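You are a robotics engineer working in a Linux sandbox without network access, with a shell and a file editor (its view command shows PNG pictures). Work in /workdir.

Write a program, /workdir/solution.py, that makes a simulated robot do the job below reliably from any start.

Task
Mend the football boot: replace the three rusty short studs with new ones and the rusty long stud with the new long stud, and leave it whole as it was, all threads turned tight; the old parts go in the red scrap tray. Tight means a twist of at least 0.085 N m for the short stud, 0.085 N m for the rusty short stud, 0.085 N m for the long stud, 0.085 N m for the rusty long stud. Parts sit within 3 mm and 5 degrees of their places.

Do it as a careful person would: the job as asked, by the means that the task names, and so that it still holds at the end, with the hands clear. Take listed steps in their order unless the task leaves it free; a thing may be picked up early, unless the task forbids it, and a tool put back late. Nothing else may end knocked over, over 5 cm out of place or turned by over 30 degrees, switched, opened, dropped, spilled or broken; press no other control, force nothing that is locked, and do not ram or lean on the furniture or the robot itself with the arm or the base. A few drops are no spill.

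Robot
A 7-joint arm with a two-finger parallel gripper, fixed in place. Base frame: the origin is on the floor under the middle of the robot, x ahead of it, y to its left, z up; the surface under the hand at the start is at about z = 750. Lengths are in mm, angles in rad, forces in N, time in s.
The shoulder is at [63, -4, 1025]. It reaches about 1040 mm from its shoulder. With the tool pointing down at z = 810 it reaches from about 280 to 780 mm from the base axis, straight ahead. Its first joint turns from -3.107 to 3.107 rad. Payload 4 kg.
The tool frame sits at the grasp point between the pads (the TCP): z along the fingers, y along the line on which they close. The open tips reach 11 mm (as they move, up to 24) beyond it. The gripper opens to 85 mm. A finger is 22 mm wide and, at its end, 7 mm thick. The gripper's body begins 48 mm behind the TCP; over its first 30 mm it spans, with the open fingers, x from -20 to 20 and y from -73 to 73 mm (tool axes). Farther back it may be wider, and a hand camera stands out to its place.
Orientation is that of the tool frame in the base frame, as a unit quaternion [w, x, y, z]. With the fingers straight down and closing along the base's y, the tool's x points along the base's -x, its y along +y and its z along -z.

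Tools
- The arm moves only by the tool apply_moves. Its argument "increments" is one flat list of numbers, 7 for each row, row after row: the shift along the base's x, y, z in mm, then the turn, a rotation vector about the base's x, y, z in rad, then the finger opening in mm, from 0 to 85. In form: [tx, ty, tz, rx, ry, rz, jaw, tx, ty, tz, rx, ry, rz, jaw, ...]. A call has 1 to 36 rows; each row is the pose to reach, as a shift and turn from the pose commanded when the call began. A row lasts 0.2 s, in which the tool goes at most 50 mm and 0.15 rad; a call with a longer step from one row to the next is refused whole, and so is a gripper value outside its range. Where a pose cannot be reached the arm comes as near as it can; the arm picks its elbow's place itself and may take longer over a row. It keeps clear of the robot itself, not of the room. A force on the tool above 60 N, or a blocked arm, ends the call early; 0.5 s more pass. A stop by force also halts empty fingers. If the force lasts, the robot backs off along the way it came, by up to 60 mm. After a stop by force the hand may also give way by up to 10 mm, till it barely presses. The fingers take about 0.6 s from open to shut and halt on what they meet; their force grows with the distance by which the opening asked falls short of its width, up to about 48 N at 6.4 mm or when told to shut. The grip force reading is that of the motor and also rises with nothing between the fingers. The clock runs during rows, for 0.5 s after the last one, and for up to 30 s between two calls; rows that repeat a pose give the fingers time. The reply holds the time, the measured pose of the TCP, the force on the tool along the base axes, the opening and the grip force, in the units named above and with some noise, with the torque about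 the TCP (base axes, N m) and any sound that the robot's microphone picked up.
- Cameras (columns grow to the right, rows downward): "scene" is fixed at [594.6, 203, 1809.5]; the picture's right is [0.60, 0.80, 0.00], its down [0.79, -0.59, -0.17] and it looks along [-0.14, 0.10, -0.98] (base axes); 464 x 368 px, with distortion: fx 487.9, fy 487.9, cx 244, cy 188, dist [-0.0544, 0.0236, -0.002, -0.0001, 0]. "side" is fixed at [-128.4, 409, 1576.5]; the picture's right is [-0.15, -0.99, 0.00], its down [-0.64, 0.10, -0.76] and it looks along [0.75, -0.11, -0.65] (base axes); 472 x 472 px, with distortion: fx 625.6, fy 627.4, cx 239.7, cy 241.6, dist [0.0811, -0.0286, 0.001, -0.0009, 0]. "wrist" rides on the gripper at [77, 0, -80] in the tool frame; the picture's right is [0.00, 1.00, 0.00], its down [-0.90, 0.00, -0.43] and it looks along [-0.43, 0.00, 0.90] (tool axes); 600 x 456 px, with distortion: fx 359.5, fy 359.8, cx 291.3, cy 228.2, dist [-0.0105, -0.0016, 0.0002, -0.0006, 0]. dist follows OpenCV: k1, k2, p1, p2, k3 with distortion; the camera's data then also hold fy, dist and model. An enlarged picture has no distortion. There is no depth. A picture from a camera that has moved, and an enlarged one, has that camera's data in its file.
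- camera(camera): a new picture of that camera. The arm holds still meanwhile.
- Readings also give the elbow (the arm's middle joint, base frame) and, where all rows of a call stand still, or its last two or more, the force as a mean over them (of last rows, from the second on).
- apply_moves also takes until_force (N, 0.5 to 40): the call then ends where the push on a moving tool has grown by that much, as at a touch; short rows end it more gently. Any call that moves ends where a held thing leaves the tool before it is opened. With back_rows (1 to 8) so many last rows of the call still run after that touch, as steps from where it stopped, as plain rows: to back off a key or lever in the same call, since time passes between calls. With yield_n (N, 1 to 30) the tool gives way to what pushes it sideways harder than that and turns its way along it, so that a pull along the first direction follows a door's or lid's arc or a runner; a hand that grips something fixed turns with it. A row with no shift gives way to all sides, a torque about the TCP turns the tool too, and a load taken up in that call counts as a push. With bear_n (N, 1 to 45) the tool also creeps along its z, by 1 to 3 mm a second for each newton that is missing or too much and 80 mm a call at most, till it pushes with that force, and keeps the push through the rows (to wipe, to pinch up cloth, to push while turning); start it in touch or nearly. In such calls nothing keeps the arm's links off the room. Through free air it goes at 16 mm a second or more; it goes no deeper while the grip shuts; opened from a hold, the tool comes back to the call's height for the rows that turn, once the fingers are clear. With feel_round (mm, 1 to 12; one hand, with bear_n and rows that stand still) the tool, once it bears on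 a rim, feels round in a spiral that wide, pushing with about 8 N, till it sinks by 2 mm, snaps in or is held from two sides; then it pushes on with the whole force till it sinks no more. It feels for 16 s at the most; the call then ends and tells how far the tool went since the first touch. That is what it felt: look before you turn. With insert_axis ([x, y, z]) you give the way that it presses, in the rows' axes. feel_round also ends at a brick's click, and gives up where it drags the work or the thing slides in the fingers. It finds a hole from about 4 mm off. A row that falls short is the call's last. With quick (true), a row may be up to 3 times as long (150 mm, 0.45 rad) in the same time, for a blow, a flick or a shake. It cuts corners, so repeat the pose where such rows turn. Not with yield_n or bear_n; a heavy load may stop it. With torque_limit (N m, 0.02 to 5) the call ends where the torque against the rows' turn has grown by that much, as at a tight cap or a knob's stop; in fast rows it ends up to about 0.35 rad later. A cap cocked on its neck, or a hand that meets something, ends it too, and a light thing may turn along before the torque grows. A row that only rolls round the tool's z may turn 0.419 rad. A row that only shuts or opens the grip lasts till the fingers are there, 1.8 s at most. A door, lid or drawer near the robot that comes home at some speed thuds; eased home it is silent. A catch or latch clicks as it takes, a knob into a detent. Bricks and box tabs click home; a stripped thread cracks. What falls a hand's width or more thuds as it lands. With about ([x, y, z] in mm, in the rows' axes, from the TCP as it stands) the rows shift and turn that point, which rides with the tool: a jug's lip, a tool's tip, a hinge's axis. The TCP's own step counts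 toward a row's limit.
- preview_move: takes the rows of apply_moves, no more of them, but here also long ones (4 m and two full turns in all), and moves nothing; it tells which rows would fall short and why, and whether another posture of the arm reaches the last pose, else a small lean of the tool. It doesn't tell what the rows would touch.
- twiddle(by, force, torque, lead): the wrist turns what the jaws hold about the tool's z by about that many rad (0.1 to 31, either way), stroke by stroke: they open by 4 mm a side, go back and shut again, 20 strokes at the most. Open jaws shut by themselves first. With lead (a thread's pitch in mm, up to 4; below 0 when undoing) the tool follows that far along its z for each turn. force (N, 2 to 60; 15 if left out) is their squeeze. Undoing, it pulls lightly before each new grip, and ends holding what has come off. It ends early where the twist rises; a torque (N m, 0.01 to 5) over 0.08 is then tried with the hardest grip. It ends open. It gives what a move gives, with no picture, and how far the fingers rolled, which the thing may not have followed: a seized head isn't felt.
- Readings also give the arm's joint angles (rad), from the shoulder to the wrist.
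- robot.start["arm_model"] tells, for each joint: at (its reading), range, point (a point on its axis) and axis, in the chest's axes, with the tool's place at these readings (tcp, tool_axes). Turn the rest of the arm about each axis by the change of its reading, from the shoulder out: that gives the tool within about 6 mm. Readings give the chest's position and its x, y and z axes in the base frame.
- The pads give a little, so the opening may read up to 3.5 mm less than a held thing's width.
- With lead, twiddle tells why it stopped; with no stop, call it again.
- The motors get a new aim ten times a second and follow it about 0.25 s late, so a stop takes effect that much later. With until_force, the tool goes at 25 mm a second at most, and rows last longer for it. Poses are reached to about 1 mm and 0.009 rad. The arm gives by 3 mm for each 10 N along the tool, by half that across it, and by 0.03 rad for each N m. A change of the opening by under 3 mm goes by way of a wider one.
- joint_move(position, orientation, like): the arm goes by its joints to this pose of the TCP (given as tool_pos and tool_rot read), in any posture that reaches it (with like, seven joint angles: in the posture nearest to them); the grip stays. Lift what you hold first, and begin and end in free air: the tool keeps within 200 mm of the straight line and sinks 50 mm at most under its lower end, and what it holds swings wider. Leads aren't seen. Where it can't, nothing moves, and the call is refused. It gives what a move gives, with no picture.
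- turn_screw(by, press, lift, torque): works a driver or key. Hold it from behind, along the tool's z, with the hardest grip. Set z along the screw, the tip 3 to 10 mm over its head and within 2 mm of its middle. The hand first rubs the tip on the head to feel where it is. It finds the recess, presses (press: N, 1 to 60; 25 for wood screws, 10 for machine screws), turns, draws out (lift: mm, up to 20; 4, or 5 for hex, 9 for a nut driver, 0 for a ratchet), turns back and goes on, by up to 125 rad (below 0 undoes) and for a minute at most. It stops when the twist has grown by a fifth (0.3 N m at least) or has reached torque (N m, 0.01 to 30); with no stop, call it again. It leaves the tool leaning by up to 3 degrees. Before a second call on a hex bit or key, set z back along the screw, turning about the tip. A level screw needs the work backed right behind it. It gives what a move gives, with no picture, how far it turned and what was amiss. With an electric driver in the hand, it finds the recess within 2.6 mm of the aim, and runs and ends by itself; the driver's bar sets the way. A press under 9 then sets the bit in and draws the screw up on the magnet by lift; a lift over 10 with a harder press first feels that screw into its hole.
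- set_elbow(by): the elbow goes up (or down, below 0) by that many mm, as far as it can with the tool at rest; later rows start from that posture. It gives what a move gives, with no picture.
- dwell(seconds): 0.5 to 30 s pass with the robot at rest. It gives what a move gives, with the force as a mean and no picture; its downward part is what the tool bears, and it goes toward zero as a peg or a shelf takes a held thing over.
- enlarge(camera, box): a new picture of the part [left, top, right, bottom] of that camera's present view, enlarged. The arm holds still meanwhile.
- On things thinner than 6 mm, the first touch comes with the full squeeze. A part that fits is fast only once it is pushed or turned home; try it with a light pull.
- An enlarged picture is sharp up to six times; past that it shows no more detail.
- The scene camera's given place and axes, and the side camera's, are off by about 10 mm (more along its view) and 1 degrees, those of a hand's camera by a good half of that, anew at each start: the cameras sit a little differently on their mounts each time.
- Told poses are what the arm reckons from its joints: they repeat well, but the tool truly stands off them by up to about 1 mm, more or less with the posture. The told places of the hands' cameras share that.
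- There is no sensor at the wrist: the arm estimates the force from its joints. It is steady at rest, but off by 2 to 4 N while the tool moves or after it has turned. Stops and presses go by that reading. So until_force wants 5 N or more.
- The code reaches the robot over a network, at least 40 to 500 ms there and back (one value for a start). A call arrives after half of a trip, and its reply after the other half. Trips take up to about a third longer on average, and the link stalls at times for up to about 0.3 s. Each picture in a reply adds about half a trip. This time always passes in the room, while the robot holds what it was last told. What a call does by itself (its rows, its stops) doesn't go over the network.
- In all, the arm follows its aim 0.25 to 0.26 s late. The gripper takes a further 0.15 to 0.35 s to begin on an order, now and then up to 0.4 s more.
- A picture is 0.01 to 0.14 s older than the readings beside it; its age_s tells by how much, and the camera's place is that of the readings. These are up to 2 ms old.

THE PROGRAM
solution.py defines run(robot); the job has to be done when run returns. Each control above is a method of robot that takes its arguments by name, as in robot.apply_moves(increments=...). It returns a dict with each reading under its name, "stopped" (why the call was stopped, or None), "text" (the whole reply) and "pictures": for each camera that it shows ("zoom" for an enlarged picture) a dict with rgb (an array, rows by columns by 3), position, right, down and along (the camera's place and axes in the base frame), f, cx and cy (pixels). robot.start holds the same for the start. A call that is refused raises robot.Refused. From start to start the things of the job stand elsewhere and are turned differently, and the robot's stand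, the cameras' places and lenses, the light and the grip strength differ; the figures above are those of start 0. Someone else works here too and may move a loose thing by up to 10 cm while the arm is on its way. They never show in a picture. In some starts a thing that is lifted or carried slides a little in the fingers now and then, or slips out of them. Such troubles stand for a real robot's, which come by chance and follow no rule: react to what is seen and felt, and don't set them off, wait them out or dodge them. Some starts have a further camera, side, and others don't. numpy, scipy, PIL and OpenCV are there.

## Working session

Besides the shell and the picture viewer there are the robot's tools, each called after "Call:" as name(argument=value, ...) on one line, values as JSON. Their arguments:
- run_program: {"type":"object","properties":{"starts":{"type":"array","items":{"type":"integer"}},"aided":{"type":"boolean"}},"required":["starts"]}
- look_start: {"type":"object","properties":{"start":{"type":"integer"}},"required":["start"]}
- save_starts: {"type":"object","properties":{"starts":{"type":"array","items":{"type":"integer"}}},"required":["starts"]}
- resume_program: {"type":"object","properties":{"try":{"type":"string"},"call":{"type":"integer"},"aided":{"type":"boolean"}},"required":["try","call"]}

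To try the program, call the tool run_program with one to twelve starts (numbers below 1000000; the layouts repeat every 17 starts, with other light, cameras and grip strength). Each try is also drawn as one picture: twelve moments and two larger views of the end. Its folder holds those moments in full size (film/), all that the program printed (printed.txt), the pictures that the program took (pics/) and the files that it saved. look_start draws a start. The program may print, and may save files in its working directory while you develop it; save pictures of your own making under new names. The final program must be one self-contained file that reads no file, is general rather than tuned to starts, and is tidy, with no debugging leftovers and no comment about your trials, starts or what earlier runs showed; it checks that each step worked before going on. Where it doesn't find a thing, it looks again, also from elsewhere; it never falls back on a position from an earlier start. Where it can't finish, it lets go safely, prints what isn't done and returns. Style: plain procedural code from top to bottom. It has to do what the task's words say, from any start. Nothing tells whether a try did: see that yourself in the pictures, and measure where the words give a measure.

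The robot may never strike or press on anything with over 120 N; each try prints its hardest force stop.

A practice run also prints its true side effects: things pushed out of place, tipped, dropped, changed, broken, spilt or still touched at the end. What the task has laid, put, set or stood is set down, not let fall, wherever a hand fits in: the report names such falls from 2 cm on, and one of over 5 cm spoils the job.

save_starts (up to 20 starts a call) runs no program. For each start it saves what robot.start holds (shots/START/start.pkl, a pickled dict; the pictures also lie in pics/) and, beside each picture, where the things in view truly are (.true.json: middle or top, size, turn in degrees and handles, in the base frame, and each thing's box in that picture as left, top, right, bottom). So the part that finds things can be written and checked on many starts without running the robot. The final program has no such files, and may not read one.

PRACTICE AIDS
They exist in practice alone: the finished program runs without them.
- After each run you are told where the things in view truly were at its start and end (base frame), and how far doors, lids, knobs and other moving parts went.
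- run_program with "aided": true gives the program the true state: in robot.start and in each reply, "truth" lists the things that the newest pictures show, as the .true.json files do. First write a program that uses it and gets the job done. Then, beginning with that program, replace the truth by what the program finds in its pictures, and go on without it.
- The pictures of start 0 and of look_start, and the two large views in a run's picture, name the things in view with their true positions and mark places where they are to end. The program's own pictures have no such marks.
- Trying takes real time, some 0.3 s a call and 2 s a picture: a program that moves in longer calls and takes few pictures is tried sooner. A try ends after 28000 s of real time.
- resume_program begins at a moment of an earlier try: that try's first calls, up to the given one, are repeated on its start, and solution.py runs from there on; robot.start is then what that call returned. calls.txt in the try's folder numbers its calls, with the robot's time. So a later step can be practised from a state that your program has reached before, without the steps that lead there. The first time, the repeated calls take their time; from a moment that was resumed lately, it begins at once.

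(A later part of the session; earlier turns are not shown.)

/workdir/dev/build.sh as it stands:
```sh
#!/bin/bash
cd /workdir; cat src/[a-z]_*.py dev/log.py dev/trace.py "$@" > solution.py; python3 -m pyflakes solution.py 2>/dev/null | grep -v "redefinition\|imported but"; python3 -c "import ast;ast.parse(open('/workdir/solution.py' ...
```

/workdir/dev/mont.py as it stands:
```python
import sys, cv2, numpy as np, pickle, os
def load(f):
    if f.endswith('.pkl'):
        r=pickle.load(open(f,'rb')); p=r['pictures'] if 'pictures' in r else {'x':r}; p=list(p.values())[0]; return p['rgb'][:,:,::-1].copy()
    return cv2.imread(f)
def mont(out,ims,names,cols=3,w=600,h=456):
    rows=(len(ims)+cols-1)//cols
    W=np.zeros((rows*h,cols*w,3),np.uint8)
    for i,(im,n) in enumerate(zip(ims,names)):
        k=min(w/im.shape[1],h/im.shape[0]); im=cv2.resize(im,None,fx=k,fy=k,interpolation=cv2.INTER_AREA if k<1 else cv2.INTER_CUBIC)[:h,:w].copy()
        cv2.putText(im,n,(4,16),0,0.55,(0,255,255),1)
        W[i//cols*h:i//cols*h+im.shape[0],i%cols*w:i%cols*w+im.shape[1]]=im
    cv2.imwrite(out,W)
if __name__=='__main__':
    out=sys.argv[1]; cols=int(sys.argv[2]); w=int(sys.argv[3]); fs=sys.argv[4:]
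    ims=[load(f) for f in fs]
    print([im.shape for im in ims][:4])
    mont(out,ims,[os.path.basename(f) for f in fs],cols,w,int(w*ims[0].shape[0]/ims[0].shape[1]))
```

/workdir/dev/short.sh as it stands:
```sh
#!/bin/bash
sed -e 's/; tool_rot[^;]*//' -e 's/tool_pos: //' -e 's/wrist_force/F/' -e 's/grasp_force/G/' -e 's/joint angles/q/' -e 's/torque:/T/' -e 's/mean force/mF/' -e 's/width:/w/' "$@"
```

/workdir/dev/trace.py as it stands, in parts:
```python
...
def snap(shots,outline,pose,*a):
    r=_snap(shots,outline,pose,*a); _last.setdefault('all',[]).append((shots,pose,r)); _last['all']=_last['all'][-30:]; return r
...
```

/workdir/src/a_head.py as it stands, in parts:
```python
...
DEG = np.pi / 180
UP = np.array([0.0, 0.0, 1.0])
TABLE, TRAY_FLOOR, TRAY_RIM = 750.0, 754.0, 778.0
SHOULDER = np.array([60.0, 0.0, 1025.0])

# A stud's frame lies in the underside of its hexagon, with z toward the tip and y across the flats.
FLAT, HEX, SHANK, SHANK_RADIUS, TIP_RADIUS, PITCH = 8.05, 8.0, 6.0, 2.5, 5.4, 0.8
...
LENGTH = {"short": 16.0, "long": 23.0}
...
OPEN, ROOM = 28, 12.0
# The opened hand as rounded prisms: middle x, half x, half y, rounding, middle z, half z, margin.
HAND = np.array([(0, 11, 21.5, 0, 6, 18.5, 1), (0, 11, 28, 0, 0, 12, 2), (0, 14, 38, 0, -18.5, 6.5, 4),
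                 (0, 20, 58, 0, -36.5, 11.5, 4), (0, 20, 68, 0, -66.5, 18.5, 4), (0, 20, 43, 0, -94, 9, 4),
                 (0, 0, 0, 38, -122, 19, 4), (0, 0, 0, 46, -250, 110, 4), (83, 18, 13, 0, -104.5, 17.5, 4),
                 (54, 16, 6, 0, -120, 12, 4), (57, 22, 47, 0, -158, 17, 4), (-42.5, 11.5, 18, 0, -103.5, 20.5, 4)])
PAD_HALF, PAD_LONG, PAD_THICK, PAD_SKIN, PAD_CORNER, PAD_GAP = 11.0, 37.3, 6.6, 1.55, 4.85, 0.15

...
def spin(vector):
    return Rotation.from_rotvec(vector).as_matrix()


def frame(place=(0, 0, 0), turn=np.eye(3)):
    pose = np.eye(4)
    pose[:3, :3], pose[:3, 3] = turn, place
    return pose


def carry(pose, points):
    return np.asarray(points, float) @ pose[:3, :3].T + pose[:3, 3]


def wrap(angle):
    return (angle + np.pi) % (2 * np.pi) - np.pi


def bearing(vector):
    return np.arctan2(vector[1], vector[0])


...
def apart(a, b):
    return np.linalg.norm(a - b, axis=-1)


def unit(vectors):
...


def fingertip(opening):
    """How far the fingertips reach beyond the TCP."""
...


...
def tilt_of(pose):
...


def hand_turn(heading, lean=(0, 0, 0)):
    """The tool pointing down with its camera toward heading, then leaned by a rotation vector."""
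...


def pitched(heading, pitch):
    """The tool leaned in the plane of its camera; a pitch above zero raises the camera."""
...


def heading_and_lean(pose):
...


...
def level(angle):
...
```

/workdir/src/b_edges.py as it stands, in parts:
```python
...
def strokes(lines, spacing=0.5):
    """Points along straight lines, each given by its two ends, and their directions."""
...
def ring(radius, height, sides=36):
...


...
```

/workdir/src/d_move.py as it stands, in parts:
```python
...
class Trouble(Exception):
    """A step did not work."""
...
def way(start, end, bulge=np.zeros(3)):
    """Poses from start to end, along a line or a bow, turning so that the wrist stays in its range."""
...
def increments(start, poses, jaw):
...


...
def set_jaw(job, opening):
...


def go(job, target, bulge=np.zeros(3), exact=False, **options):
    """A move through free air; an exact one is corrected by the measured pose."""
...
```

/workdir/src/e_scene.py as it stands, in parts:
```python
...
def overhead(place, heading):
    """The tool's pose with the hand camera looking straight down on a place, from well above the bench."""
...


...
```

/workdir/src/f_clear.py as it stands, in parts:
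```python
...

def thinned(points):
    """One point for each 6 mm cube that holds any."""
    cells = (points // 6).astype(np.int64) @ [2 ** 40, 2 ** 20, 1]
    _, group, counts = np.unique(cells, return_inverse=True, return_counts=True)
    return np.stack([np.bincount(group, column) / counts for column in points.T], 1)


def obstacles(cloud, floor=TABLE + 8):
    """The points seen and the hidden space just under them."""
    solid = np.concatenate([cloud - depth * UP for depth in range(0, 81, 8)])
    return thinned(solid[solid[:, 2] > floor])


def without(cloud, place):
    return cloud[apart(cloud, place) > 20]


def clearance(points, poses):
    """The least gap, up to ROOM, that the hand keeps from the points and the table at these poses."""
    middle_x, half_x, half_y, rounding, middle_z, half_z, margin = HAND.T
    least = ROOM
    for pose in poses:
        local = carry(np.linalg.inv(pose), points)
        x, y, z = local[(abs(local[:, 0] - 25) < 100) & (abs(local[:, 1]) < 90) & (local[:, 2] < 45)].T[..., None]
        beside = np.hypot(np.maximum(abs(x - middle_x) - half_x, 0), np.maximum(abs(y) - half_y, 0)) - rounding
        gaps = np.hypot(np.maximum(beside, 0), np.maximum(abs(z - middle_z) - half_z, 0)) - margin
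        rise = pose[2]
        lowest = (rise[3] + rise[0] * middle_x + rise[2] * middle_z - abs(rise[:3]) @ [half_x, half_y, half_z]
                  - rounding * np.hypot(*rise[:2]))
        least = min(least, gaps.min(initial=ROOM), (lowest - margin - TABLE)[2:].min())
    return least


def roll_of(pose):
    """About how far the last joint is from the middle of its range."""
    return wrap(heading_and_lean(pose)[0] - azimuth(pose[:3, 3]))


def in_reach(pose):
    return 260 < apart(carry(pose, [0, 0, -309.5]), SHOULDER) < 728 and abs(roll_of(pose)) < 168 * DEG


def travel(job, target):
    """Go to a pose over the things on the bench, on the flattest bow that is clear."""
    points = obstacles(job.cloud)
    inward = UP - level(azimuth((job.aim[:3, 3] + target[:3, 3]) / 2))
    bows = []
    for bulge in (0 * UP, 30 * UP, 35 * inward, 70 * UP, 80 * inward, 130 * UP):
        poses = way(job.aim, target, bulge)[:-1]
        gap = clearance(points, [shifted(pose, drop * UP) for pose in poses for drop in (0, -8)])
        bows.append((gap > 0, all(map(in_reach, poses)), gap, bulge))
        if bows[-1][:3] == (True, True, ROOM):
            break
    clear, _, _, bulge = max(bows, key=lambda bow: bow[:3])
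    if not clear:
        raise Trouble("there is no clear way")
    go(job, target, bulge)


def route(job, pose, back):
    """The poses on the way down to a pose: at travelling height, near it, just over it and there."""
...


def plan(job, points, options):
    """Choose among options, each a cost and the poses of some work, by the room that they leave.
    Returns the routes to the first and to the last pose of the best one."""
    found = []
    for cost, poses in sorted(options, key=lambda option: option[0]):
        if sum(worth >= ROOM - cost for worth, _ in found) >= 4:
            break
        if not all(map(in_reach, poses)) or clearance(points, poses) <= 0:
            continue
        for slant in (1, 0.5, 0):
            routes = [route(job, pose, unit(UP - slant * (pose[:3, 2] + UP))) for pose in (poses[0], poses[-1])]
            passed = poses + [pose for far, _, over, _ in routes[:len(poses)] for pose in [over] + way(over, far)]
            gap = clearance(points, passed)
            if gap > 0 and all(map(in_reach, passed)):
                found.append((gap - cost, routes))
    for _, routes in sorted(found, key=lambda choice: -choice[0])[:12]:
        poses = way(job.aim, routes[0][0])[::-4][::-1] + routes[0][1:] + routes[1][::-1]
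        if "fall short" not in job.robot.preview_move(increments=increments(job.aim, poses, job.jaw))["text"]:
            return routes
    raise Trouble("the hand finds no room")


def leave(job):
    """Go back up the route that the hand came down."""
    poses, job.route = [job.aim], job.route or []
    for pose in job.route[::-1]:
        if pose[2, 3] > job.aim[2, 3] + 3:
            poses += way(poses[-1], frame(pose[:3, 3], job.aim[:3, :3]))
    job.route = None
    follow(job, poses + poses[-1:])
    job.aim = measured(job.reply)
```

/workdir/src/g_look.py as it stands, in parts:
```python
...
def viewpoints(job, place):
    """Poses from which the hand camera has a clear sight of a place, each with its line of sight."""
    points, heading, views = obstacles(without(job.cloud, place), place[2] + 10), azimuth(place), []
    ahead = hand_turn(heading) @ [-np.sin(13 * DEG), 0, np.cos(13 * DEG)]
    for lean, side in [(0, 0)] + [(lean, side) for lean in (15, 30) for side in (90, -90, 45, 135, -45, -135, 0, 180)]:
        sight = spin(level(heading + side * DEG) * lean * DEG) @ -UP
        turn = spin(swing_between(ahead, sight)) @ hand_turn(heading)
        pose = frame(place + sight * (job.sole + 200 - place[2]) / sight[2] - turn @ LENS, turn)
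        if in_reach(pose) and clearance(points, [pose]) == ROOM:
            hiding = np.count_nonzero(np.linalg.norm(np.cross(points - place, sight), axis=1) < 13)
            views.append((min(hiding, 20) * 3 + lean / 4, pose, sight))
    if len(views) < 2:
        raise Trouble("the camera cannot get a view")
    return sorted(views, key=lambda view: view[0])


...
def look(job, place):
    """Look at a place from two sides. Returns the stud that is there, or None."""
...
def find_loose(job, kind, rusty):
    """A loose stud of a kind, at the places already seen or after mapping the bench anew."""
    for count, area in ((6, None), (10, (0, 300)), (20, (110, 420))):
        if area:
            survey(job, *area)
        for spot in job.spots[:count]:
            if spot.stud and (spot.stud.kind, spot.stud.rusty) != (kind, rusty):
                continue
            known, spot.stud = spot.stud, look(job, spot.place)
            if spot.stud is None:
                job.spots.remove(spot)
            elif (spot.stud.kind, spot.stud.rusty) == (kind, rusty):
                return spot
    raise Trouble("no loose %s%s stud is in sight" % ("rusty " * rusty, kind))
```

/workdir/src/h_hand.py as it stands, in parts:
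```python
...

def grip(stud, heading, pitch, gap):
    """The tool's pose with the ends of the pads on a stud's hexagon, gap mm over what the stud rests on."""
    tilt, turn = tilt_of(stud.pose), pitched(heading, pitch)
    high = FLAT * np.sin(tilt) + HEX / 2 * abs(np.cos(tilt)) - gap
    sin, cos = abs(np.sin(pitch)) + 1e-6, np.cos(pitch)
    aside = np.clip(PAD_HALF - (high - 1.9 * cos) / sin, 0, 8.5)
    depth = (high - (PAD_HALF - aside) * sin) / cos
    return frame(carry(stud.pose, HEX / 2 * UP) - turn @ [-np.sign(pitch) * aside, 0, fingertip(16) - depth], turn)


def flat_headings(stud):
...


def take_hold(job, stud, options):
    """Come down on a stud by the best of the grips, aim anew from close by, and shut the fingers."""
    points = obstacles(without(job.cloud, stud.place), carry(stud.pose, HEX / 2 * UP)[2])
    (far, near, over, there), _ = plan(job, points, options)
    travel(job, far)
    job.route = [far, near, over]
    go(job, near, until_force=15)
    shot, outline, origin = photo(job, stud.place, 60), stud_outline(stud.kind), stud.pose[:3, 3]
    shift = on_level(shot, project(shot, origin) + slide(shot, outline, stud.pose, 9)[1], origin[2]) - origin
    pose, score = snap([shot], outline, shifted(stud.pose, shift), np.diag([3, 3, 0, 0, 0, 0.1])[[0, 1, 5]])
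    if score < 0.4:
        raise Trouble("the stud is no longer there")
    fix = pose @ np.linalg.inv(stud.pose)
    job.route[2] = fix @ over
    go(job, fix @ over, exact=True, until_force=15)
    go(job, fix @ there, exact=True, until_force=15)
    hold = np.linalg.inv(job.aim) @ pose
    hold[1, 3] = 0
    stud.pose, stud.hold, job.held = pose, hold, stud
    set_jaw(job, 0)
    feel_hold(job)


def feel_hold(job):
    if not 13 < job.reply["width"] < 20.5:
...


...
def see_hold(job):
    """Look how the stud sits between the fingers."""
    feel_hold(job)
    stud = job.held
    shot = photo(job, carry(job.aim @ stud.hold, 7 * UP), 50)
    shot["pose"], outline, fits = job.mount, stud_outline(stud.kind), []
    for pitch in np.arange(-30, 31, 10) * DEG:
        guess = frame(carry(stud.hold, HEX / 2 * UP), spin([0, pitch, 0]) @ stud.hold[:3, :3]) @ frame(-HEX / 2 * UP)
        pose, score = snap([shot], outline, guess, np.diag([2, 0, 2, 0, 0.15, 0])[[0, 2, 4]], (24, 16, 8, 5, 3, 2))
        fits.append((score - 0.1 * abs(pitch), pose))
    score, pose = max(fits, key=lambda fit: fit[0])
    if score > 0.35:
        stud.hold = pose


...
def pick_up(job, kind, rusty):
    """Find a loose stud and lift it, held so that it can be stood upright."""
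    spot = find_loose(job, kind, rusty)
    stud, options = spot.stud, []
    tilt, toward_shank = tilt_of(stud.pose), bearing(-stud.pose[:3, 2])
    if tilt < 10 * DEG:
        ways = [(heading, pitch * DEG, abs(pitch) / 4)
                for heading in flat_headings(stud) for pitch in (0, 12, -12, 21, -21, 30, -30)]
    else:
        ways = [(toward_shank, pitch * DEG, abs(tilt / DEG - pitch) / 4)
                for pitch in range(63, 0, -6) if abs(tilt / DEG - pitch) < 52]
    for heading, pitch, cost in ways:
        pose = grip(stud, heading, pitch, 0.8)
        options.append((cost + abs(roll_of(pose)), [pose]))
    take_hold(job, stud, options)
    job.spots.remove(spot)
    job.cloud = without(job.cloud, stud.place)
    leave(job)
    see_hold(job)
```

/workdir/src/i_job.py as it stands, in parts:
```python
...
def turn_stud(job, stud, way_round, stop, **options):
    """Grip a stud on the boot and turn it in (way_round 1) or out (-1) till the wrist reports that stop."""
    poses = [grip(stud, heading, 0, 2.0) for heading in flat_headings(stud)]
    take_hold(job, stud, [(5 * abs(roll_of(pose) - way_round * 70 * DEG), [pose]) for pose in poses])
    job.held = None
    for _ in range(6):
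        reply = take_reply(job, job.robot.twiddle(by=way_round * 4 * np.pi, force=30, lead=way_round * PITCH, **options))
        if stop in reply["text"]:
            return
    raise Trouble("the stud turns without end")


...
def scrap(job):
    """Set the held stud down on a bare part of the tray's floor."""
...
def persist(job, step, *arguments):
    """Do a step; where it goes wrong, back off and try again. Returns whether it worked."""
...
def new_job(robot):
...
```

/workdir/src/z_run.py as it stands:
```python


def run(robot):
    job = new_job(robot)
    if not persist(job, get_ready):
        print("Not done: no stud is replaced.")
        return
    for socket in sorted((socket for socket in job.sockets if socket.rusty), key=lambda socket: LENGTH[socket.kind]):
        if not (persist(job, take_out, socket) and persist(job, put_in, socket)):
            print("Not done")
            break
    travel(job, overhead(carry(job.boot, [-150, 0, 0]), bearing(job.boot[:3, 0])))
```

View /workdir/my/elev.png

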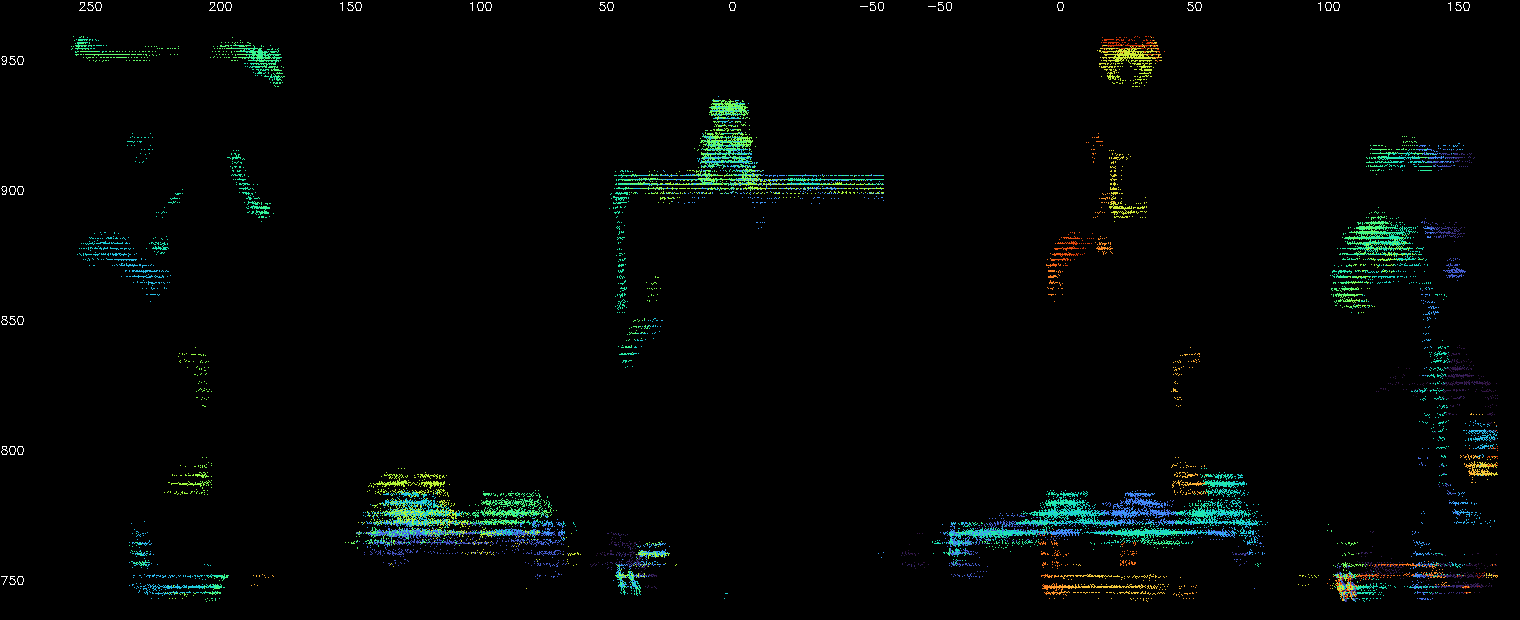

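```bash
cd /workdir; python3 - <<'E'
p='src/f_clear.py'; s=open(p).read()
a=s.index('def thinned'); b=s.index('def roll_of')
s=s[:a]+'''def thinned(points):
    """One point for each 6 mm cube that holds any."""
    cells = (points // 6).astype(np.int64) @ [2 ** 40, 2 ** 20, 1]
    _, group, counts = np.unique(cells, return_inverse=True, return_counts=True)
    return np.stack([np.bincount(group, column) / counts for column in points.T], 1)


def obstacles(cloud, floor=TABLE + 8):
    """The points seen and the hidden space under them. A fourth column gives the leeway that grows with the depth."""
    solid = np.concatenate([np.c_[cloud - depth * UP, np.full(len(cloud), 0.15 * depth)] for depth in range(0, 81, 8)])
    solid = solid[solid[:, 2] > floor]
    return solid[np.unique((solid[:, :3] // 4).astype(np.int64) @ [2 ** 40, 2 ** 20, 1], return_index=True)[1]]


def without(cloud, place):
    return cloud[apart(cloud, place) > 20]


def clearance(points, poses, enough=0.0):
    """The least gap, up to ROOM, that the hand keeps from the obstacles and the table at these poses.
    It stops at a gap that is not enough."""
    middle_x, half_x, half_y, rounding, middle_z, half_z, margin = HAND.T
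    least = ROOM
    for pose in poses:
        local = (points[:, :3] - pose[:3, 3]) @ pose[:3, :3]
        close = (abs(local[:, 0] - 25) < 100) & (abs(local[:, 1]) < 90) & (local[:, 2] < 45)
        x, y, z = local[close].T[..., None]
        x, y, z = abs(x - middle_x) - half_x, abs(y) - half_y, abs(z - middle_z) - half_z
        beside = np.hypot(np.maximum(x, 0), np.maximum(y, 0)) + np.minimum(np.maximum(x, y), 0) - rounding
        gaps = np.where(z > 0, np.hypot(np.maximum(beside, 0), z), beside) - margin + points[close, 3:]
        rise = pose[2]
        lowest = (rise[3] + rise[0] * middle_x + rise[2] * middle_z - abs(rise[:3]) @ [half_x, half_y, half_z]
                  - rounding * np.hypot(*rise[:2]))
        least = min(least, gaps.min(initial=ROOM), (lowest - margin - TABLE)[2:].min())
        if least <= enough:
            break
    return least


'''+s[b:]
a=s.index('def plan'); b=s.index('def leave')
s=s[:a]+'''def plan(job, points, options):
    """Choose among options, each a cost and the poses of some work, by the room that they leave.
    Returns the routes to the first and to the last pose of the best one."""
    found = []
    for cost, poses in sorted(options, key=lambda option: option[0]):
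        enough = max(found[-1][0] + cost, 0) if len(found) == 8 else 0
        if enough >= ROOM:
            break
        if not all(map(in_reach, poses)) or clearance(points, poses, enough) <= enough:
            continue
        choices = []
        for slant in (0, 0.5, 1):
            routes = [route(job, pose, unit(UP - slant * (pose[:3, 2] + UP))) for pose in (poses[0], poses[-1])]
            passed = poses + [pose for far, _, over, _ in routes[:len(poses)] for pose in [over] + way(over, far)]
            if all(map(in_reach, passed)):
                choices.append((clearance(points, passed, enough), routes))
        gap, routes = max(choices, key=lambda choice: choice[0], default=(0, None))
        if gap > enough:
            found = sorted(found + [(gap - cost, routes)], key=lambda choice: -choice[0])[:8]
    for _, routes in found:
        poses = way(job.aim, routes[0][0])[::-4][::-1] + routes[0][1:] + routes[1][::-1]
        if "fall short" not in job.robot.preview_move(increments=increments(job.aim, poses, job.jaw))["text"]:
            return routes
    raise Trouble("the hand finds no room")


'''+s[b:]
open(p,'w').write(s)

p='src/g_look.py'; s=open(p).read()
s=s.replace("np.cross(points - place, sight)","np.cross(points[:, :3] - place, sight)")
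open(p,'w').write(s)

p='src/h_hand.py'; s=open(p).read()
a=s.index('def grip'); b=s.index('def take_hold')
s=s[:a]+'''def grip(stud, heading, pitch, gap=0.8):
    """The tool's pose with the pads on a stud's hexagon and their lower corner gap mm over what the stud rests on.
    A lying stud that is to be stood up is taken with the very ends of the pads."""
    tilt, turn, side = tilt_of(stud.pose), pitched(heading, pitch), 1 if pitch >= 0 else -1
    high = FLAT * np.sin(tilt) + HEX / 2 * abs(np.cos(tilt)) - gap
    beyond = -PAD_HALF * np.cos(2 * pitch) * abs(np.cos(2 * pitch))
    if tilt > 10 * DEG and pitch > 0:
        beyond = (2 - high * np.cos(pitch)) / np.sin(pitch)
    corner = carry(stud.pose, HEX / 2 * UP) - high * UP + side * beyond * level(heading)
    return frame(corner - turn @ [-side * PAD_HALF, 0, fingertip(16)], turn)


def grips(stud):
    """The grips on a loose stud from which it can be stood upright, each with its cost."""
    tilt, options = tilt_of(stud.pose) / DEG, []
    if tilt < 10:
        ways = [(bearing(stud.pose[:3, 0]) + twist * DEG, pitch, abs(pitch) / 12 + abs((twist + 30) % 60 - 30) / 10)
                for twist in range(0, 360, 6) for pitch in range(-20, 61, 10)]
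    else:
        ways = [(bearing(-stud.pose[:3, 2]), pitch, abs(tilt - pitch) / 4)
                for pitch in range(63, 30, -6) if tilt - pitch < 52]
    for heading, pitch, cost in ways:
        pose = grip(stud, heading, pitch * DEG)
        options.append((cost + abs(roll_of(pose)), [pose]))
    return options


def around(job, stud):
    """The obstacles that matter to a hand on this stud."""
    return obstacles(without(job.cloud, stud.place), carry(stud.pose, HEX / 2 * UP)[2] + 3)


'''+s[b:]
s=s.replace('''    points = obstacles(without(job.cloud, stud.place), carry(stud.pose, HEX / 2 * UP)[2])
    (far, near, over, there), _ = plan(job, points, options)
    travel(job, far)
    job.route = [far, near, over]
    go(job, near, until_force=15)
    shot, outline''','''    (far, near, over, there), _ = plan(job, around(job, stud), options)
    travel(job, far)
    job.route = [far, near, over]
    go(job, near, until_force=15)
    shot, outline''')
a=s.index('    stud, options = spot.stud, []'); b=s.index('    job.spots.remove(spot)')
s=s[:a]+'''    stud = spot.stud
    take_hold(job, stud, grips(stud))
'''+s[b:]
s=s.replace('''    set_jaw(job, 0)
    feel_hold(job)
''','''    set_jaw(job, 0)
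    feel_hold(job)
    if job.reply["width"] < 17:
        stud.hold = hold @ frame(turn=spin(UP * wrap(6 * (bearing(hold[1, :2]) - 90 * DEG)) / 6))
''')
s=s.replace('''        pose, score = snap([shot], outline, guess, np.diag([2, 0, 2, 0, 0.15, 0])[[0, 2, 4]], (24, 16, 8, 5, 3, 2))''','''        freedom = [(2, 0, 0, 0, 0, 0), (0, 0, 2, 0, 0, 0), (0, 0, 0, 0, 0.15, 0), (0, 0, 0, *0.1 * guess[:3, 2])]
        pose, score = snap([shot], outline, guess, freedom, (24, 16, 8, 5, 3, 2))''')
open(p,'w').write(s)
p='src/i_job.py'; s=open(p).read()
s=s.replace("for heading in flat_headings(stud)]","for heading in bearing(stud.pose[:3, 0]) + np.arange(6) * 60 * DEG]")
open(p,'w').write(s)
E
cat > dev/t15.py <<'E'
exec(open('/workdir/dev/t.py').read())
import time,json
class R:
    Refused=Exception
    def preview_move(s,increments): return dict(text='ok')
q=np.load('/workdir/my/bootcloud.npy')
q=q[~((q[:,2]<800)&(q[:,0]<85)&((q[:,0]<-25)|((q[:,1]>50)&(q[:,1]<190))))]
q=q[cKDTree(q).query(q,[40])[0][:,0]<5]
for st in range(17):
    things={}
    for f in glob.glob('/workdir/shots/%d/pics/*.true.json'%st):
        d=json.load(open(f)); d=d if isinstance(d,list) else d.get('things',d)
        for t in d:
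            if 'centre' in t: things[(t['name'],tuple(t['centre']))]=t
    o=np.array([t for k,t in things.items() if k[0]=='rusty long stud'][0]['centre'],float)
    a=bearing(np.array([t for k,t in things.items() if k[0]=='long stud' and t['centre'][2]>900][0]['centre'])-o)
    B=frame([o[0],o[1],0],spin(UP*a))
    studs=[]
    for k,x in things.items():
        if 'stud' in x['name'] and 'rack' not in x['name'] and x['centre'][2]<800 and x['tilt']<10:
            kind='long' if 'long' in x['name'] else 'short'; turn=spin((x['yaw']+30)*DEG*UP)
            pose=frame(np.array(x['centre'])-turn[:,2]*(LENGTH[kind]-6)/2,turn)
            studs.append(SimpleNamespace(pose=pose,kind=kind,place=carry(pose,7*UP)))
    studs.sort(key=lambda s:(s.kind=='long',carry(np.linalg.inv(B),s.place)[0]))
    sp=[carry(s.pose,np.concatenate([strokes(ring(9,8)+ring(5.5,LENGTH[s.kind]),2)[0]])) for s in studs]
    job=SimpleNamespace(robot=R(),boot=B,cloud=thinned(np.concatenate([carry(B,q)]+sp)),sole=905.,jaw=28,aim=overhead(B[:3,3],a))
    out='%2d '%st
    for s in studs:
        t=time.time(); pts=around(job,s)
        try:
            r,_=plan(job,pts,grips(s)); p=r[-1]; h,l=heading_and_lean(p)
            out+='| %s h%4.0f p%3.0f g%4.1f f%3.0f %.0fs '%(carry(np.linalg.inv(B),s.place)[:2].round().astype(int).tolist(),wrap(h-a)/DEG,l@level(h-90*DEG)/DEG,clearance(pts,r+way(r[2],r[0])),apart(r[0][:2,3],p[:2,3]),time.time()-t)
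        except Trouble as e: out+='| %s NONE '%carry(np.linalg.inv(B),s.place)[:2].round()
        job.cloud=without(job.cloud,s.place)
    print(out,flush=True)
E
python3 dev/t15.py
```

```text
 0 | [-113, -109] h -40 p 10 g12.0 f  0 0s | [1, 117] h   0 p 30 g12.0 f  0 1s | [30, 78] h -30 p 50 g12.0 f 82 1s | [60, 117] h  42 p 10 g 4.6 f 15 1s 
 1 | [-83, 7] h -48 p 20 g12.0 f  0 1s | [13, 131] h   5 p 30 g12.0 f 46 0s | [42, 92] h -49 p 10 g 5.3 f 15 1s | [73, 129] h  59 p 10 g 2.9 f 31 1s 
 2 | [-43, 58] h 119 p-20 g12.0 f  0 1s | [3, 139] h   6 p 30 g12.0 f 46 1s | [33, 101] h -12 p 50 g11.2 f 82 1s | [63, 139] h  42 p 30 g 0.1 f 46 1s 
 3 | [-42, -153] h  16 p 50 g12.0 f 88 1s | [7, 120] h  -5 p 30 g11.8 f 46 1s | [33, 80] h -23 p 60 g12.0 f102 1s | [66, 115] h  61 p  0 g 3.4 f  0 1s 
 4 | [-64, 175] h  66 p  0 g12.0 f  0 0s | [9, 120] h  -4 p 30 g12.0 f 46 1s | [36, 80] h -28 p 60 g12.0 f102 1s | [68, 115] h  50 p 10 g 0.1 f  0 1s 
 5 | [-46, -179] h  29 p 50 g12.0 f 88 1s | [3, 125] h   6 p 30 g12.0 f  0 0s | [36, 90] h -48 p 10 g 6.2 f 15 1s | [62, 131] h  12 p 60 g 2.6 f103 1s 
 6 | [-80, -161] h-141 p-10 g12.0 f  0 0s | [0, 118] h  -6 p 30 g12.0 f 46 0s | [26, 78] h -24 p 50 g12.0 f 82 1s | [59, 113] h  54 p  0 g 3.3 f  0 1s 
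 7 | [-94, 155] h  69 p  0 g12.0 f  0 0s | [0, 131] h   3 p 30 g11.8 f  0 0s | [32, 95] h -15 p 60 g12.0 f102 1s | [ 60. 135.] NONE 
 8 | [-77, -154] h -35 p 30 g12.0 f  0 0s | [4, 116] h  -3 p 30 g12.0 f 46 1s | [32, 77] h -27 p 60 g12.0 f102 1s | [64, 113] h  57 p  0 g 4.3 f  0 1s 
 9 | [-58, 124] h -13 p  0 g12.0 f  0 0s | [10, 130] h   0 p 30 g12.0 f 46 0s | [40, 92] h -48 p 10 g 6.3 f 15 1s | [70, 130] h  54 p 10 g 2.2 f 31 1s 
10 | [-55, 109] h  10 p 10 g12.0 f  0 0s | [13, 113] h  -9 p 30 g12.0 f100 1s | [41, 73] h -33 p 60 g11.3 f307 1s | [73, 110] h-147 p-10 g 4.1 f 31 1s 
11 | [2, 127] h   0 p 30 g12.0 f 46 0s | [32, 89] h -48 p 10 g 8.1 f 15 1s | [62, 127] h  42 p 20 g 2.7 f 30 1s 
12 | [-38, -48] h  -4 p 50 g12.0 f 88 1s | [11, 130] h   0 p 30 g12.0 f 46 0s | [41, 92] h -48 p 10 g 6.1 f 15 1s | [71, 130] h  54 p 10 g 3.5 f 31 1s 
13 | [-101, -190] h-140 p  0 g12.0 f  0 0s | [11, 129] h  -6 p 40 g12.0 f 63 1s | [37, 88] h -54 p 10 g 6.8 f 15 1s | [70, 123] h  54 p 10 g 5.4 f 15 1s 
14 | [-113, -41] h  66 p  0 g12.0 f  0 0s | [5, 122] h  10 p 30 g12.0 f 46 0s | [41, 89] h -50 p 10 g 4.5 f 15 1s | [64, 132] h  16 p 60 g 1.6 f103 0s 
15 | [-110, -71] h  73 p  0 g12.0 f  0 0s | [11, 130] h   0 p 30 g12.0 f 46 0s | [41, 92] h -48 p 10 g 6.5 f 31 1s | [71, 130] h  54 p 10 g 3.5 f 31 1s 
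16 | [-62, 13] h  39 p 30 g12.0 f 50 1s | [-1, 132] h   3 p 30 g12.0 f  0 0s | [31, 96] h -15 p 60 g12.0 f102 1s | [59, 136] h  15 p 60 g 6.7 f103 1s 
```

```bash
cd /workdir; python3 - <<'E'
p='src/a_head.py'; s=open(p).read()
a=s.index('HAND = np'); b=s.index('PAD_HALF, PAD_LONG')
s=s[:a]+'''HAND = np.array([(0, 11, 21.5, 0, 6, 18.5, 1), (0, 11, 28, 0, 0, 12, 2), (0, 14, 42, 0, -18.5, 6.5, 4),
                 (0, 14, 53, 0, -32.5, 7.5, 4), (0, 14, 60, 0, -47.5, 7.5, 4), (0, 14, 67, 0, -67.5, 12.5, 4),
                 (0, 20, 29, 0, -38, 22, 4), (0, 20, 45, 0, -81.5, 21.5, 4), (0, 0, 0, 38, -122, 19, 4),
                 (0, 0, 0, 46, -250, 110, 4), (83, 18, 13, 0, -104.5, 17.5, 4), (54, 16, 6, 0, -120, 12, 4),
                 (57, 22, 47, 0, -158, 17, 4), (-42.5, 11.5, 18, 0, -103.5, 20.5, 4)])
'''+s[b:]
open(p,'w').write(s)
E
sed -i 's/for pitch in range(-20, 61, 10)\]/for pitch in (-20, -10, 0, 6, 12, 20, 30, 40, 50, 60, 66)]/' src/h_hand.py
python3 - <<'E'
s=open('/workdir/dev/t15.py').read()
s=s.replace("        t=time.time(); pts=around(job,s)\n","        t=time.time(); pts=around(job,s)\n        if s.kind=='short' and carry(np.linalg.inv(B),s.place)[0]<20: job.cloud=without(job.cloud,s.place); continue\n")
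s=s.replace("        except Trouble","            out+=why(pts,r+way(r[2],r[0]),B)\n        except Trouble")
s=s.replace("q=np.load(",'''def why(points,poses,B):
    best=(99,)
    for pose in poses:
        middle_x, half_x, half_y, rounding, middle_z, half_z, margin = HAND.T
        x,y,z=carry(np.linalg.inv(pose),points[:,:3]).T[...,None]
        x, y, z = abs(x - middle_x) - half_x, abs(y) - half_y, abs(z - middle_z) - half_z
        beside = np.hypot(np.maximum(x, 0), np.maximum(y, 0)) + np.minimum(np.maximum(x, y), 0) - rounding
        gaps = np.where(z > 0, np.hypot(np.maximum(beside, 0), z), beside) - margin + points[:, 3:]
        i,j=np.unravel_index(gaps.argmin(),gaps.shape)
        if gaps.min()<best[0]: best=(gaps.min(),j,carry(np.linalg.inv(B),points[i,:3]).round().astype(int).tolist(),points[i,3])
    return 'box %d %s +%.0f '%best[1:]
q=np.load(''')
open('/workdir/dev/t16.py','w').write(s)
E
python3 dev/t16.py; ls runs/006_start2 runs/005_start2 runs/004_start2 my | head -100
```

```text
 0 | [30, 78] h -30 p 50 g12.0 f 82 1s box 1 [57, 112, 792] +0 | [60, 117] h   0 p 66 g12.0 f117 1s box 5 [5, 34, 836] +1 
 1 | [42, 92] h -19 p 60 g12.0 f102 1s box 5 [22, 176, 840] +8 | [73, 129] h  53 p 12 g 7.3 f 18 1s box 12 [33, 173, 945] +0 
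 2 | [33, 101] h  -6 p 50 g11.9 f 82 1s box 4 [5, 34, 844] +0 | [63, 139] h  36 p 30 g 1.6 f 46 1s box 12 [24, 174, 952] +0 
 3 | [33, 80] h -29 p 50 g12.0 f 82 1s box 5 [26, 177, 876] +2 | [66, 115] h  55 p  6 g 5.6 f  0 1s box 13 [38, 40, 904] +0 
 4 | [36, 80] h -28 p 50 g12.0 f 82 1s box 5 [25, 177, 876] +2 | [68, 115] h  62 p  6 g 6.3 f  0 1s box 12 [35, 175, 950] +0 
 5 | [36, 90] h -42 p 12 g 9.4 f 18 1s box 4 [3, 32, 847] +0 | [62, 131] h  12 p 60 g 7.9 f103 1s box 3 [23, 179, 828] +10 
 6 | [26, 78] h -30 p 50 g12.0 f 82 1s box 1 [57, 108, 792] +0 | [59, 113] h  54 p  0 g 3.6 f  0 1s box 12 [36, 174, 947] +0 
 7 | [32, 95] h -45 p  6 g10.7 f 18 1s box 1 [54, 128, 778] +0 | [60, 135] h  15 p 50 g 3.9 f 82 1s box 3 [24, 177, 831] +10 
 8 | [32, 77] h -27 p 60 g12.0 f102 1s box 1 [22, 40, 805] +5 | [64, 113] h  57 p  0 g 4.8 f  0 1s box 12 [37, 174, 949] +0 
 9 | [40, 92] h -48 p  6 g 8.7 f  9 1s box 4 [5, 35, 844] +0 | [70, 130] h  48 p 12 g 3.5 f 18 1s box 12 [36, 174, 951] +0 
10 | [41, 73] h -33 p 60 g11.3 f102 1s box 1 [28, 39, 806] +5 | [73, 110] h  57 p  6 g 1.8 f  0 1s box 10 [114, 147, 883] +0 
11 | [32, 89] h -42 p 12 g10.5 f 18 1s box 3 [5, 34, 836] +1 | [62, 127] h   6 p 66 g 6.7 f117 1s box 3 [22, 176, 824] +11 
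12 | [41, 92] h -18 p 50 g12.0 f 82 1s box 3 [5, 34, 836] +1 | [71, 130] h  48 p 12 g 4.6 f 18 1s box 12 [35, 173, 950] +0 
13 | [37, 88] h -18 p 60 g12.0 f102 1s box 3 [5, 35, 828] +2 | [70, 123] h  54 p  6 g 6.8 f 18 1s box 12 [34, 171, 949] +0 
14 | [41, 89] h -44 p 12 g 8.1 f 18 1s box 4 [5, 33, 846] +0 | [64, 132] h  10 p 66 g 5.6 f117 1s box 3 [22, 176, 816] +12 
15 | [41, 92] h -48 p  6 g 8.3 f 18 1s box 5 [5, 40, 904] +0 | [71, 130] h  48 p 12 g 4.4 f 37 1s box 12 [34, 171, 949] +0 
16 | [31, 96] h -45 p  6 g10.7 f  0 1s box 1 [52, 131, 778] +0 | [59, 136] h  15 p 60 g 9.3 f103 1s box 3 [23, 179, 828] +10 
my:
all_scene0.png
all_scene1.png
all_side0.png
all_side1.png
all_wrist0.png
all_wrist1.png
bootcloud.npy
cloud0.npy
cloud11.npy
cloud3.npy
cloud4.npy
cloud5.npy
cloud8.npy
elev.png
m.png
rack.png
sides.png

runs/004_start2:
a.pkl
b.pkl
c.pkl
calls.txt
d.pkl
e.pkl
film
film.png
pics
printed.txt
s1.pkl
s2.pkl
s3.pkl
s4.pkl
solution.py

runs/005_start2:
a0.pkl
a1.pkl
a2.pkl
calls.txt
e.pkl
film
film.png
pics
printed.txt
solution.py

runs/006_start2:
calls.txt
film
film.png
held.pkl
held2.pkl
hole1.pkl
hole2.pkl
l1.pkl
l2.pkl
l3.pkl
l4.pkl
l5.pkl
l6.pkl
l7.pkl
pics
printed.txt
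solution.py
tray.pkl
```

```bash
cd /workdir; cat > dev/x1.py <<'E'


def run(robot):
    job=new_job(robot)
    if not persist(job,get_ready): return
    def shift_one(job,kind):
        if not job.held: pick_up(job,kind,False)
        job.scrapped=job.held
        scrap(job)
    for kind in ('short','short','short','long'):
        print(kind,persist(job,shift_one,job.kindx if 0 else kind), round(job.reply['t']))
        if job.held: break
E
python3 - <<'E'
p='/workdir/src/g_look.py'; s=open(p).read()
s=s.replace('''        for spot in job.spots[:count]:
''','''        for spot in sorted(job.spots[:count], key=lambda spot: spot.place @ job.boot[:3, 0]):
''')
s=s.replace("known, spot.stud = spot.stud, look(job, spot.place)","spot.stud = look(job, spot.place)")
open(p,'w').write(s)
E
dev/build.sh dev/x1.py
```

```text
(no output)
```

Call:
run_program(starts=[2], aided=true)

```text
start 2: the program ran to its end; ended at 454 s after 354 calls; force stops 0; side effects: none; picture: runs/012_start2/film.png
truly, at the start (base frame, mm): short stud middle [513.0, 152.0, 761.0], turned 89.0 degrees; short stud middle [559.0, 233.0, 775.0], turned -90.0 degrees; short stud middle [549.0, -36.0, 918.0], turned 0.0 degrees; short stud middle [589.0, 195.0, 775.0], turned -90.0 degrees; long stud middle [619.0, 233.0, 778.0], turned -90.0 degrees; long stud middle [599.0, 94.0, 922.0], turned 0.0 degrees; rusty short stud middle [555.0, -88.0, 918.0], turned 0.0 degrees; rusty short stud middle [601.0, -88.0, 918.0], turned 0.0 degrees; rusty short stud middle [607.0, -36.0, 918.0], turned 0.0 degrees; rusty long stud middle [556.0, 94.0, 922.0], turned 0.0 degrees; scrap tray top [582.0, -205.0, 754.0], turned -90.0 degrees
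truly, at the end (base frame, mm): short stud middle [513.0, 152.0, 761.0], turned 89.0 degrees; short stud middle [559.0, 233.0, 775.0], turned -90.0 degrees; short stud middle [549.0, -36.0, 918.0], turned 0.0 degrees; short stud middle [589.0, 195.0, 775.0], turned -90.0 degrees; long stud middle [619.0, 233.0, 778.0], turned -90.0 degrees; long stud middle [599.0, 94.0, 922.0], turned 0.0 degrees; rusty short stud middle [555.0, -88.0, 918.0], turned 0.0 degrees; rusty short stud middle [601.0, -88.0, 918.0], turned 0.0 degrees; rusty short stud middle [607.0, -36.0, 918.0], turned 0.0 degrees; rusty long stud middle [556.0, 94.0, 922.0], turned 0.0 degrees; scrap tray top [582.0, -205.0, 754.0], turned -90.0 degrees; lid middle [723.0, 171.0, 901.0], turned 15.0 degrees; amber soap bottle pump middle [688.0, 230.0, 907.0], slid to -0.0 (shut 0.0, open 11.0); lid middle [690.0, 54.0, 838.0], turned 90.0 degrees; water mister trigger middle [585.0, 283.0, 915.0], turned to -0.0 degrees (shut 0.0, open 22.0); acetone dish pump middle [740.0, 78.0, 856.0], slid to -0.0 (shut 0.0, open 6.0)
truly, parts that move: conditioner bottle pump slides from 0 (shut) to 11 (open) mm: -0 at the start, -0 to -0 on the way, -0 at the end; water mister trigger turns from 0 (shut) to 22 (open) degrees: -0 at the start, -0 to -0 on the way, -0 at the end; white foam cleaner bottle pump slides from 0 (shut) to 11 (open) mm: -0 at the start, -0 to -0 on the way, -0 at the end; amber soap bottle pump slides from 0 (shut) to 11 (open) mm: -0 at the start, -0 to -0 on the way, -0 at the end; acetone dish pump slides from 0 (shut) to 6 (open) mm: -0 at the start, -0 to -0 on the way, -0 at the end
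get ready: the arm stopped on its way: None
get ready: the arm stopped on its way: None
get ready: the arm stopped on its way: None
get ready: the arm stopped on its way: None
get ready: the arm stopped on its way: None
```

```bash
cd /workdir; grep -n -B3 -A2 "TROUBLE" runs/012_start2/log.txt | head -14 | dev/short.sh | cut -c1-500; grep ">>" runs/012_start2/log.txt | head
```

```text
75-#71 enlarge {'box': [231, 91, 372, 198]} | 4.22 times; it has an f, cx and cy of its own
76-    >> identify id005 [601.55, -87.91, 920.55] short True 0.65 0.28 [601.6, -88.74, 913.18] tilt 0.0 TRUTH rusty short stud err [0.6, -0.7, 0.2] yaw 0.0(30) tilt 0(0) cpu 0.3
77-#72 apply_moves {'increments': 3, 'last': [6.75, 53.19, -2.13, -0.0, 0.04, 0.1, 28.0]} | t: 94.1 ; [610.1, -90.3, 1053.8] ; F: [-5.0, -4.8, -3.1] ; T [0.74, -0.75, -0.23] ; w 28.4 ; G: 0.1 ; q: [-0.227, 0.918, -0.288, 0.443, 0.209, 2.054, -0.073] ; out of reach, approached as far as the arm can: row 1 (row 1: joint 6 at its end (1 is at the shoulder); short by 28.0 mm and 0.07 rad)
78:    >> TROUBLE ('the arm stopped on its way: None',)
79-#73 apply_moves {'increments': 1, 'last': [0.0, 0.0, 0.0, 0.0, 0.0, 0.0, 28.0]} | t: 95.1 ; [610.1, -90.3, 1053.8] ; F: [-4.9, -4.7, -3.0] ; mF: [-4.96, -4.75, -3.03] ; T [0.73, -0.78, -0.24] ; w 28.4 ; G: 0.2 ; q: [-0.227, 0.918, -0.288, 0.443, 0.209, 2.054, -0.073]
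80-#74 apply_moves {'increments': 2, 'last': [0.0, 0.0, 0.0, 0.0, 0.0, 0.0, 28.0]} | t: 96.3 ; [610.1, -90.3, 1053.8] ; F: [-5.2, -4.9, -3.1] ; mF: [-5.03, -4.75, -2.99] ; T [0.74, -0.83, -0.25] ; w 28.4 ; G: 0.2 ; q: [-0.227, 0.918, -0.288, 0.443, 0.209, 2.054, -0.073]
--
155-#145 enlarge {'box': [232, 87, 376, 196]} | 4.14 times; it has an f, cx and cy of its own
156-    >> identify id010 [607.64, -35.9, 921.69] short True 0.65 0.27 [607.74, -36.72, 914.04] tilt 0.0 TRUTH rusty short stud err [0.7, -0.7, 1.0] yaw 0.0(30) tilt 0(0) cpu 0.36
157-#146 apply_moves {'increments': 3, 'last': [-2.53, -53.43, 1.87, -0.01, 0.03, -0.09, 28.0]} | t: 189.0 ; [612.3, -53.6, 1050.5] ; F: [-4.7, -4.1, -2.7] ; T [0.41, -0.74, -0.23] ; w 28.0 ; G: 0.0 ; q: [-0.113, 0.911, -0.073, 0.452, 0.056, 2.056, -0.017] ; out of reach, approached as far as the arm can: row 1 (row 1: joint 6 at its end (1 is at the shoulder); short by 9.0 mm and 0.017 rad)
158:    >> TROUBLE ('the arm stopped on its way: None',)
159-#147 apply_moves {'increments': 1, 'last': [0.0, 0.0, 0.0, 0.0, 0.0, 0.0, 28.0]} | t: 190.0 ; [612.3, -53.7, 1050.4] ; F: [-4.6, -4.1, -3.0] ; mF: [-4.75, -4.21, -2.93] ; T [0.42, -0.66, -0.26] ; w 28.0 ; G: 0.0 ; q: [-0.113, 0.911, -0.073, 0.452, 0.056, 2.056, -0.016]
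160-#148 apply_moves {'increments': 2, 'last': [0.0, 0.0, 0.0, 0.0, 0.0, 0.0, 28.0]} | t: 191.2 ; [612.3, -53.8, 1050.4] ; F: [-4.7, -4.2, -2.8] ; mF: [-4.72, -4.15, -2.91] ; T [0.46, -0.63, -0.27] ; w 28.0 ; G: 0.0 ; q: [-0.113, 0.911, -0.073, 0.452, 0.056, 2.056, -0.016]
--
    >> survey sole 905.56 tray [577.94, -214.35, 778.0] on sole 6 spots [[619.0, 230.0, 782.0], [562.0, 228.0, 779.0], [514.0, 151.0, 765.0], [590.0, 193.0, 780.0], [525.0, 184.0, 768.0], [534.0, -241.0, 769.0], [632.0, -244.0, 768.0], [548.0, 122.0, 763.0]]
    >> identify id002 [598.56, 93.88, 925.72] long False 0.64 0.0 [600.26, 93.24, 913.85] tilt 0.0 TRUTH long stud err [1.3, -0.8, 0.3] yaw 0.0(30) tilt 0(0) cpu 0.33
    >> identify id003 [549.78, -36.53, 921.96] short False 0.68 -0.01 [549.42, -36.84, 913.17] tilt 0.0 TRUTH short stud err [0.4, -0.8, 0.2] yaw 0.0(90) tilt 0(0) cpu 0.31
    >> identify id004 [555.88, -87.98, 920.15] short True 0.66 0.27 [555.79, -88.75, 913.88] tilt 0.0 TRUTH rusty short stud err [0.8, -0.7, 0.9] yaw 0.0(90) tilt 0(0) cpu 0.28
    >> identify id005 [601.55, -87.91, 920.55] short True 0.65 0.28 [601.6, -88.74, 913.18] tilt 0.0 TRUTH rusty short stud err [0.6, -0.7, 0.2] yaw 0.0(30) tilt 0(0) cpu 0.3
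    >> TROUBLE ('the arm stopped on its way: None',)
    >> survey sole 907.26 tray [577.95, -214.38, 778.0] on sole 6 spots [[701.0, -298.0, 809.0], [618.0, 229.0, 781.0], [559.0, 228.0, 779.0], [513.0, 151.0, 765.0], [590.0, 194.0, 781.0], [524.0, 184.0, 768.0], [631.0, -244.0, 769.0], [534.0, -240.0, 768.0]]
    >> identify id007 [598.91, 93.42, 927.28] long False 0.56 0.0 [600.34, 93.3, 913.47] tilt 0.0 TRUTH long stud err [1.3, -0.7, -0.0] yaw 0.0(28) tilt 0(0) cpu 1.58
    >> identify id008 [550.04, -36.13, 923.0] short False 0.68 -0.01 [549.67, -36.86, 913.43] tilt 0.0 TRUTH short stud err [0.7, -0.9, 0.4] yaw 0.0(90) tilt 0(0) cpu 0.28
    >> identify id009 [556.3, -88.19, 921.52] short True 0.65 0.27 [555.77, -88.85, 913.27] tilt 0.0 TRUTH rusty short stud err [0.8, -0.9, 0.3] yaw 0.0(30) tilt 0(0) cpu 0.28
```

```bash
cd /workdir; python3 - <<'E'
p='src/f_clear.py'; s=open(p).read()
a=s.index('def in_reach'); b=s.index('def travel')
s=s[:a]+'''def in_reach(pose):
    """Whether the arm, with its elbow up, reaches a pose within the ranges of its elbow and wrist."""
    wrist = carry(pose, [0, 0, -TOOL_LENGTH]) - SHOULDER
    span = np.linalg.norm(wrist)
    if not 255 < span < 730 or abs(roll_of(pose)) > 168 * DEG:
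        return False
    dip = np.arccos((span ** 2 + FOREARM ** 2 - UPPER_ARM ** 2) / (2 * span * FOREARM))
    return spin(level(bearing(wrist) + 90 * DEG) * dip) @ unit(wrist) @ pose[:3, 2] > np.cos(2.0)


'''+s[b:]
open(p,'w').write(s)
p='src/a_head.py'; s=open(p).read()
s=s.replace("SHOULDER = np.array([60.0, 0.0, 1025.0])\n","SHOULDER, UPPER_ARM, FOREARM, TOOL_LENGTH = np.array([60.0, 0.0, 1025.0]), 420.8, 314.3, 309.5\n")
open(p,'w').write(s)
E
cat > dev/t17.py <<'E'
exec(open('/workdir/dev/t.py').read())
for r in (700,720,735,745,755):
    print(r,[z for z in range(930,1100,5) if in_reach(frame([r,0,z],hand_turn(0)))][-1:])
E
python3 dev/t17.py; dev/build.sh dev/x1.py
```

```text
700 [1065]
720 [1025]
735 [990]
745 [965]
755 [935]
```

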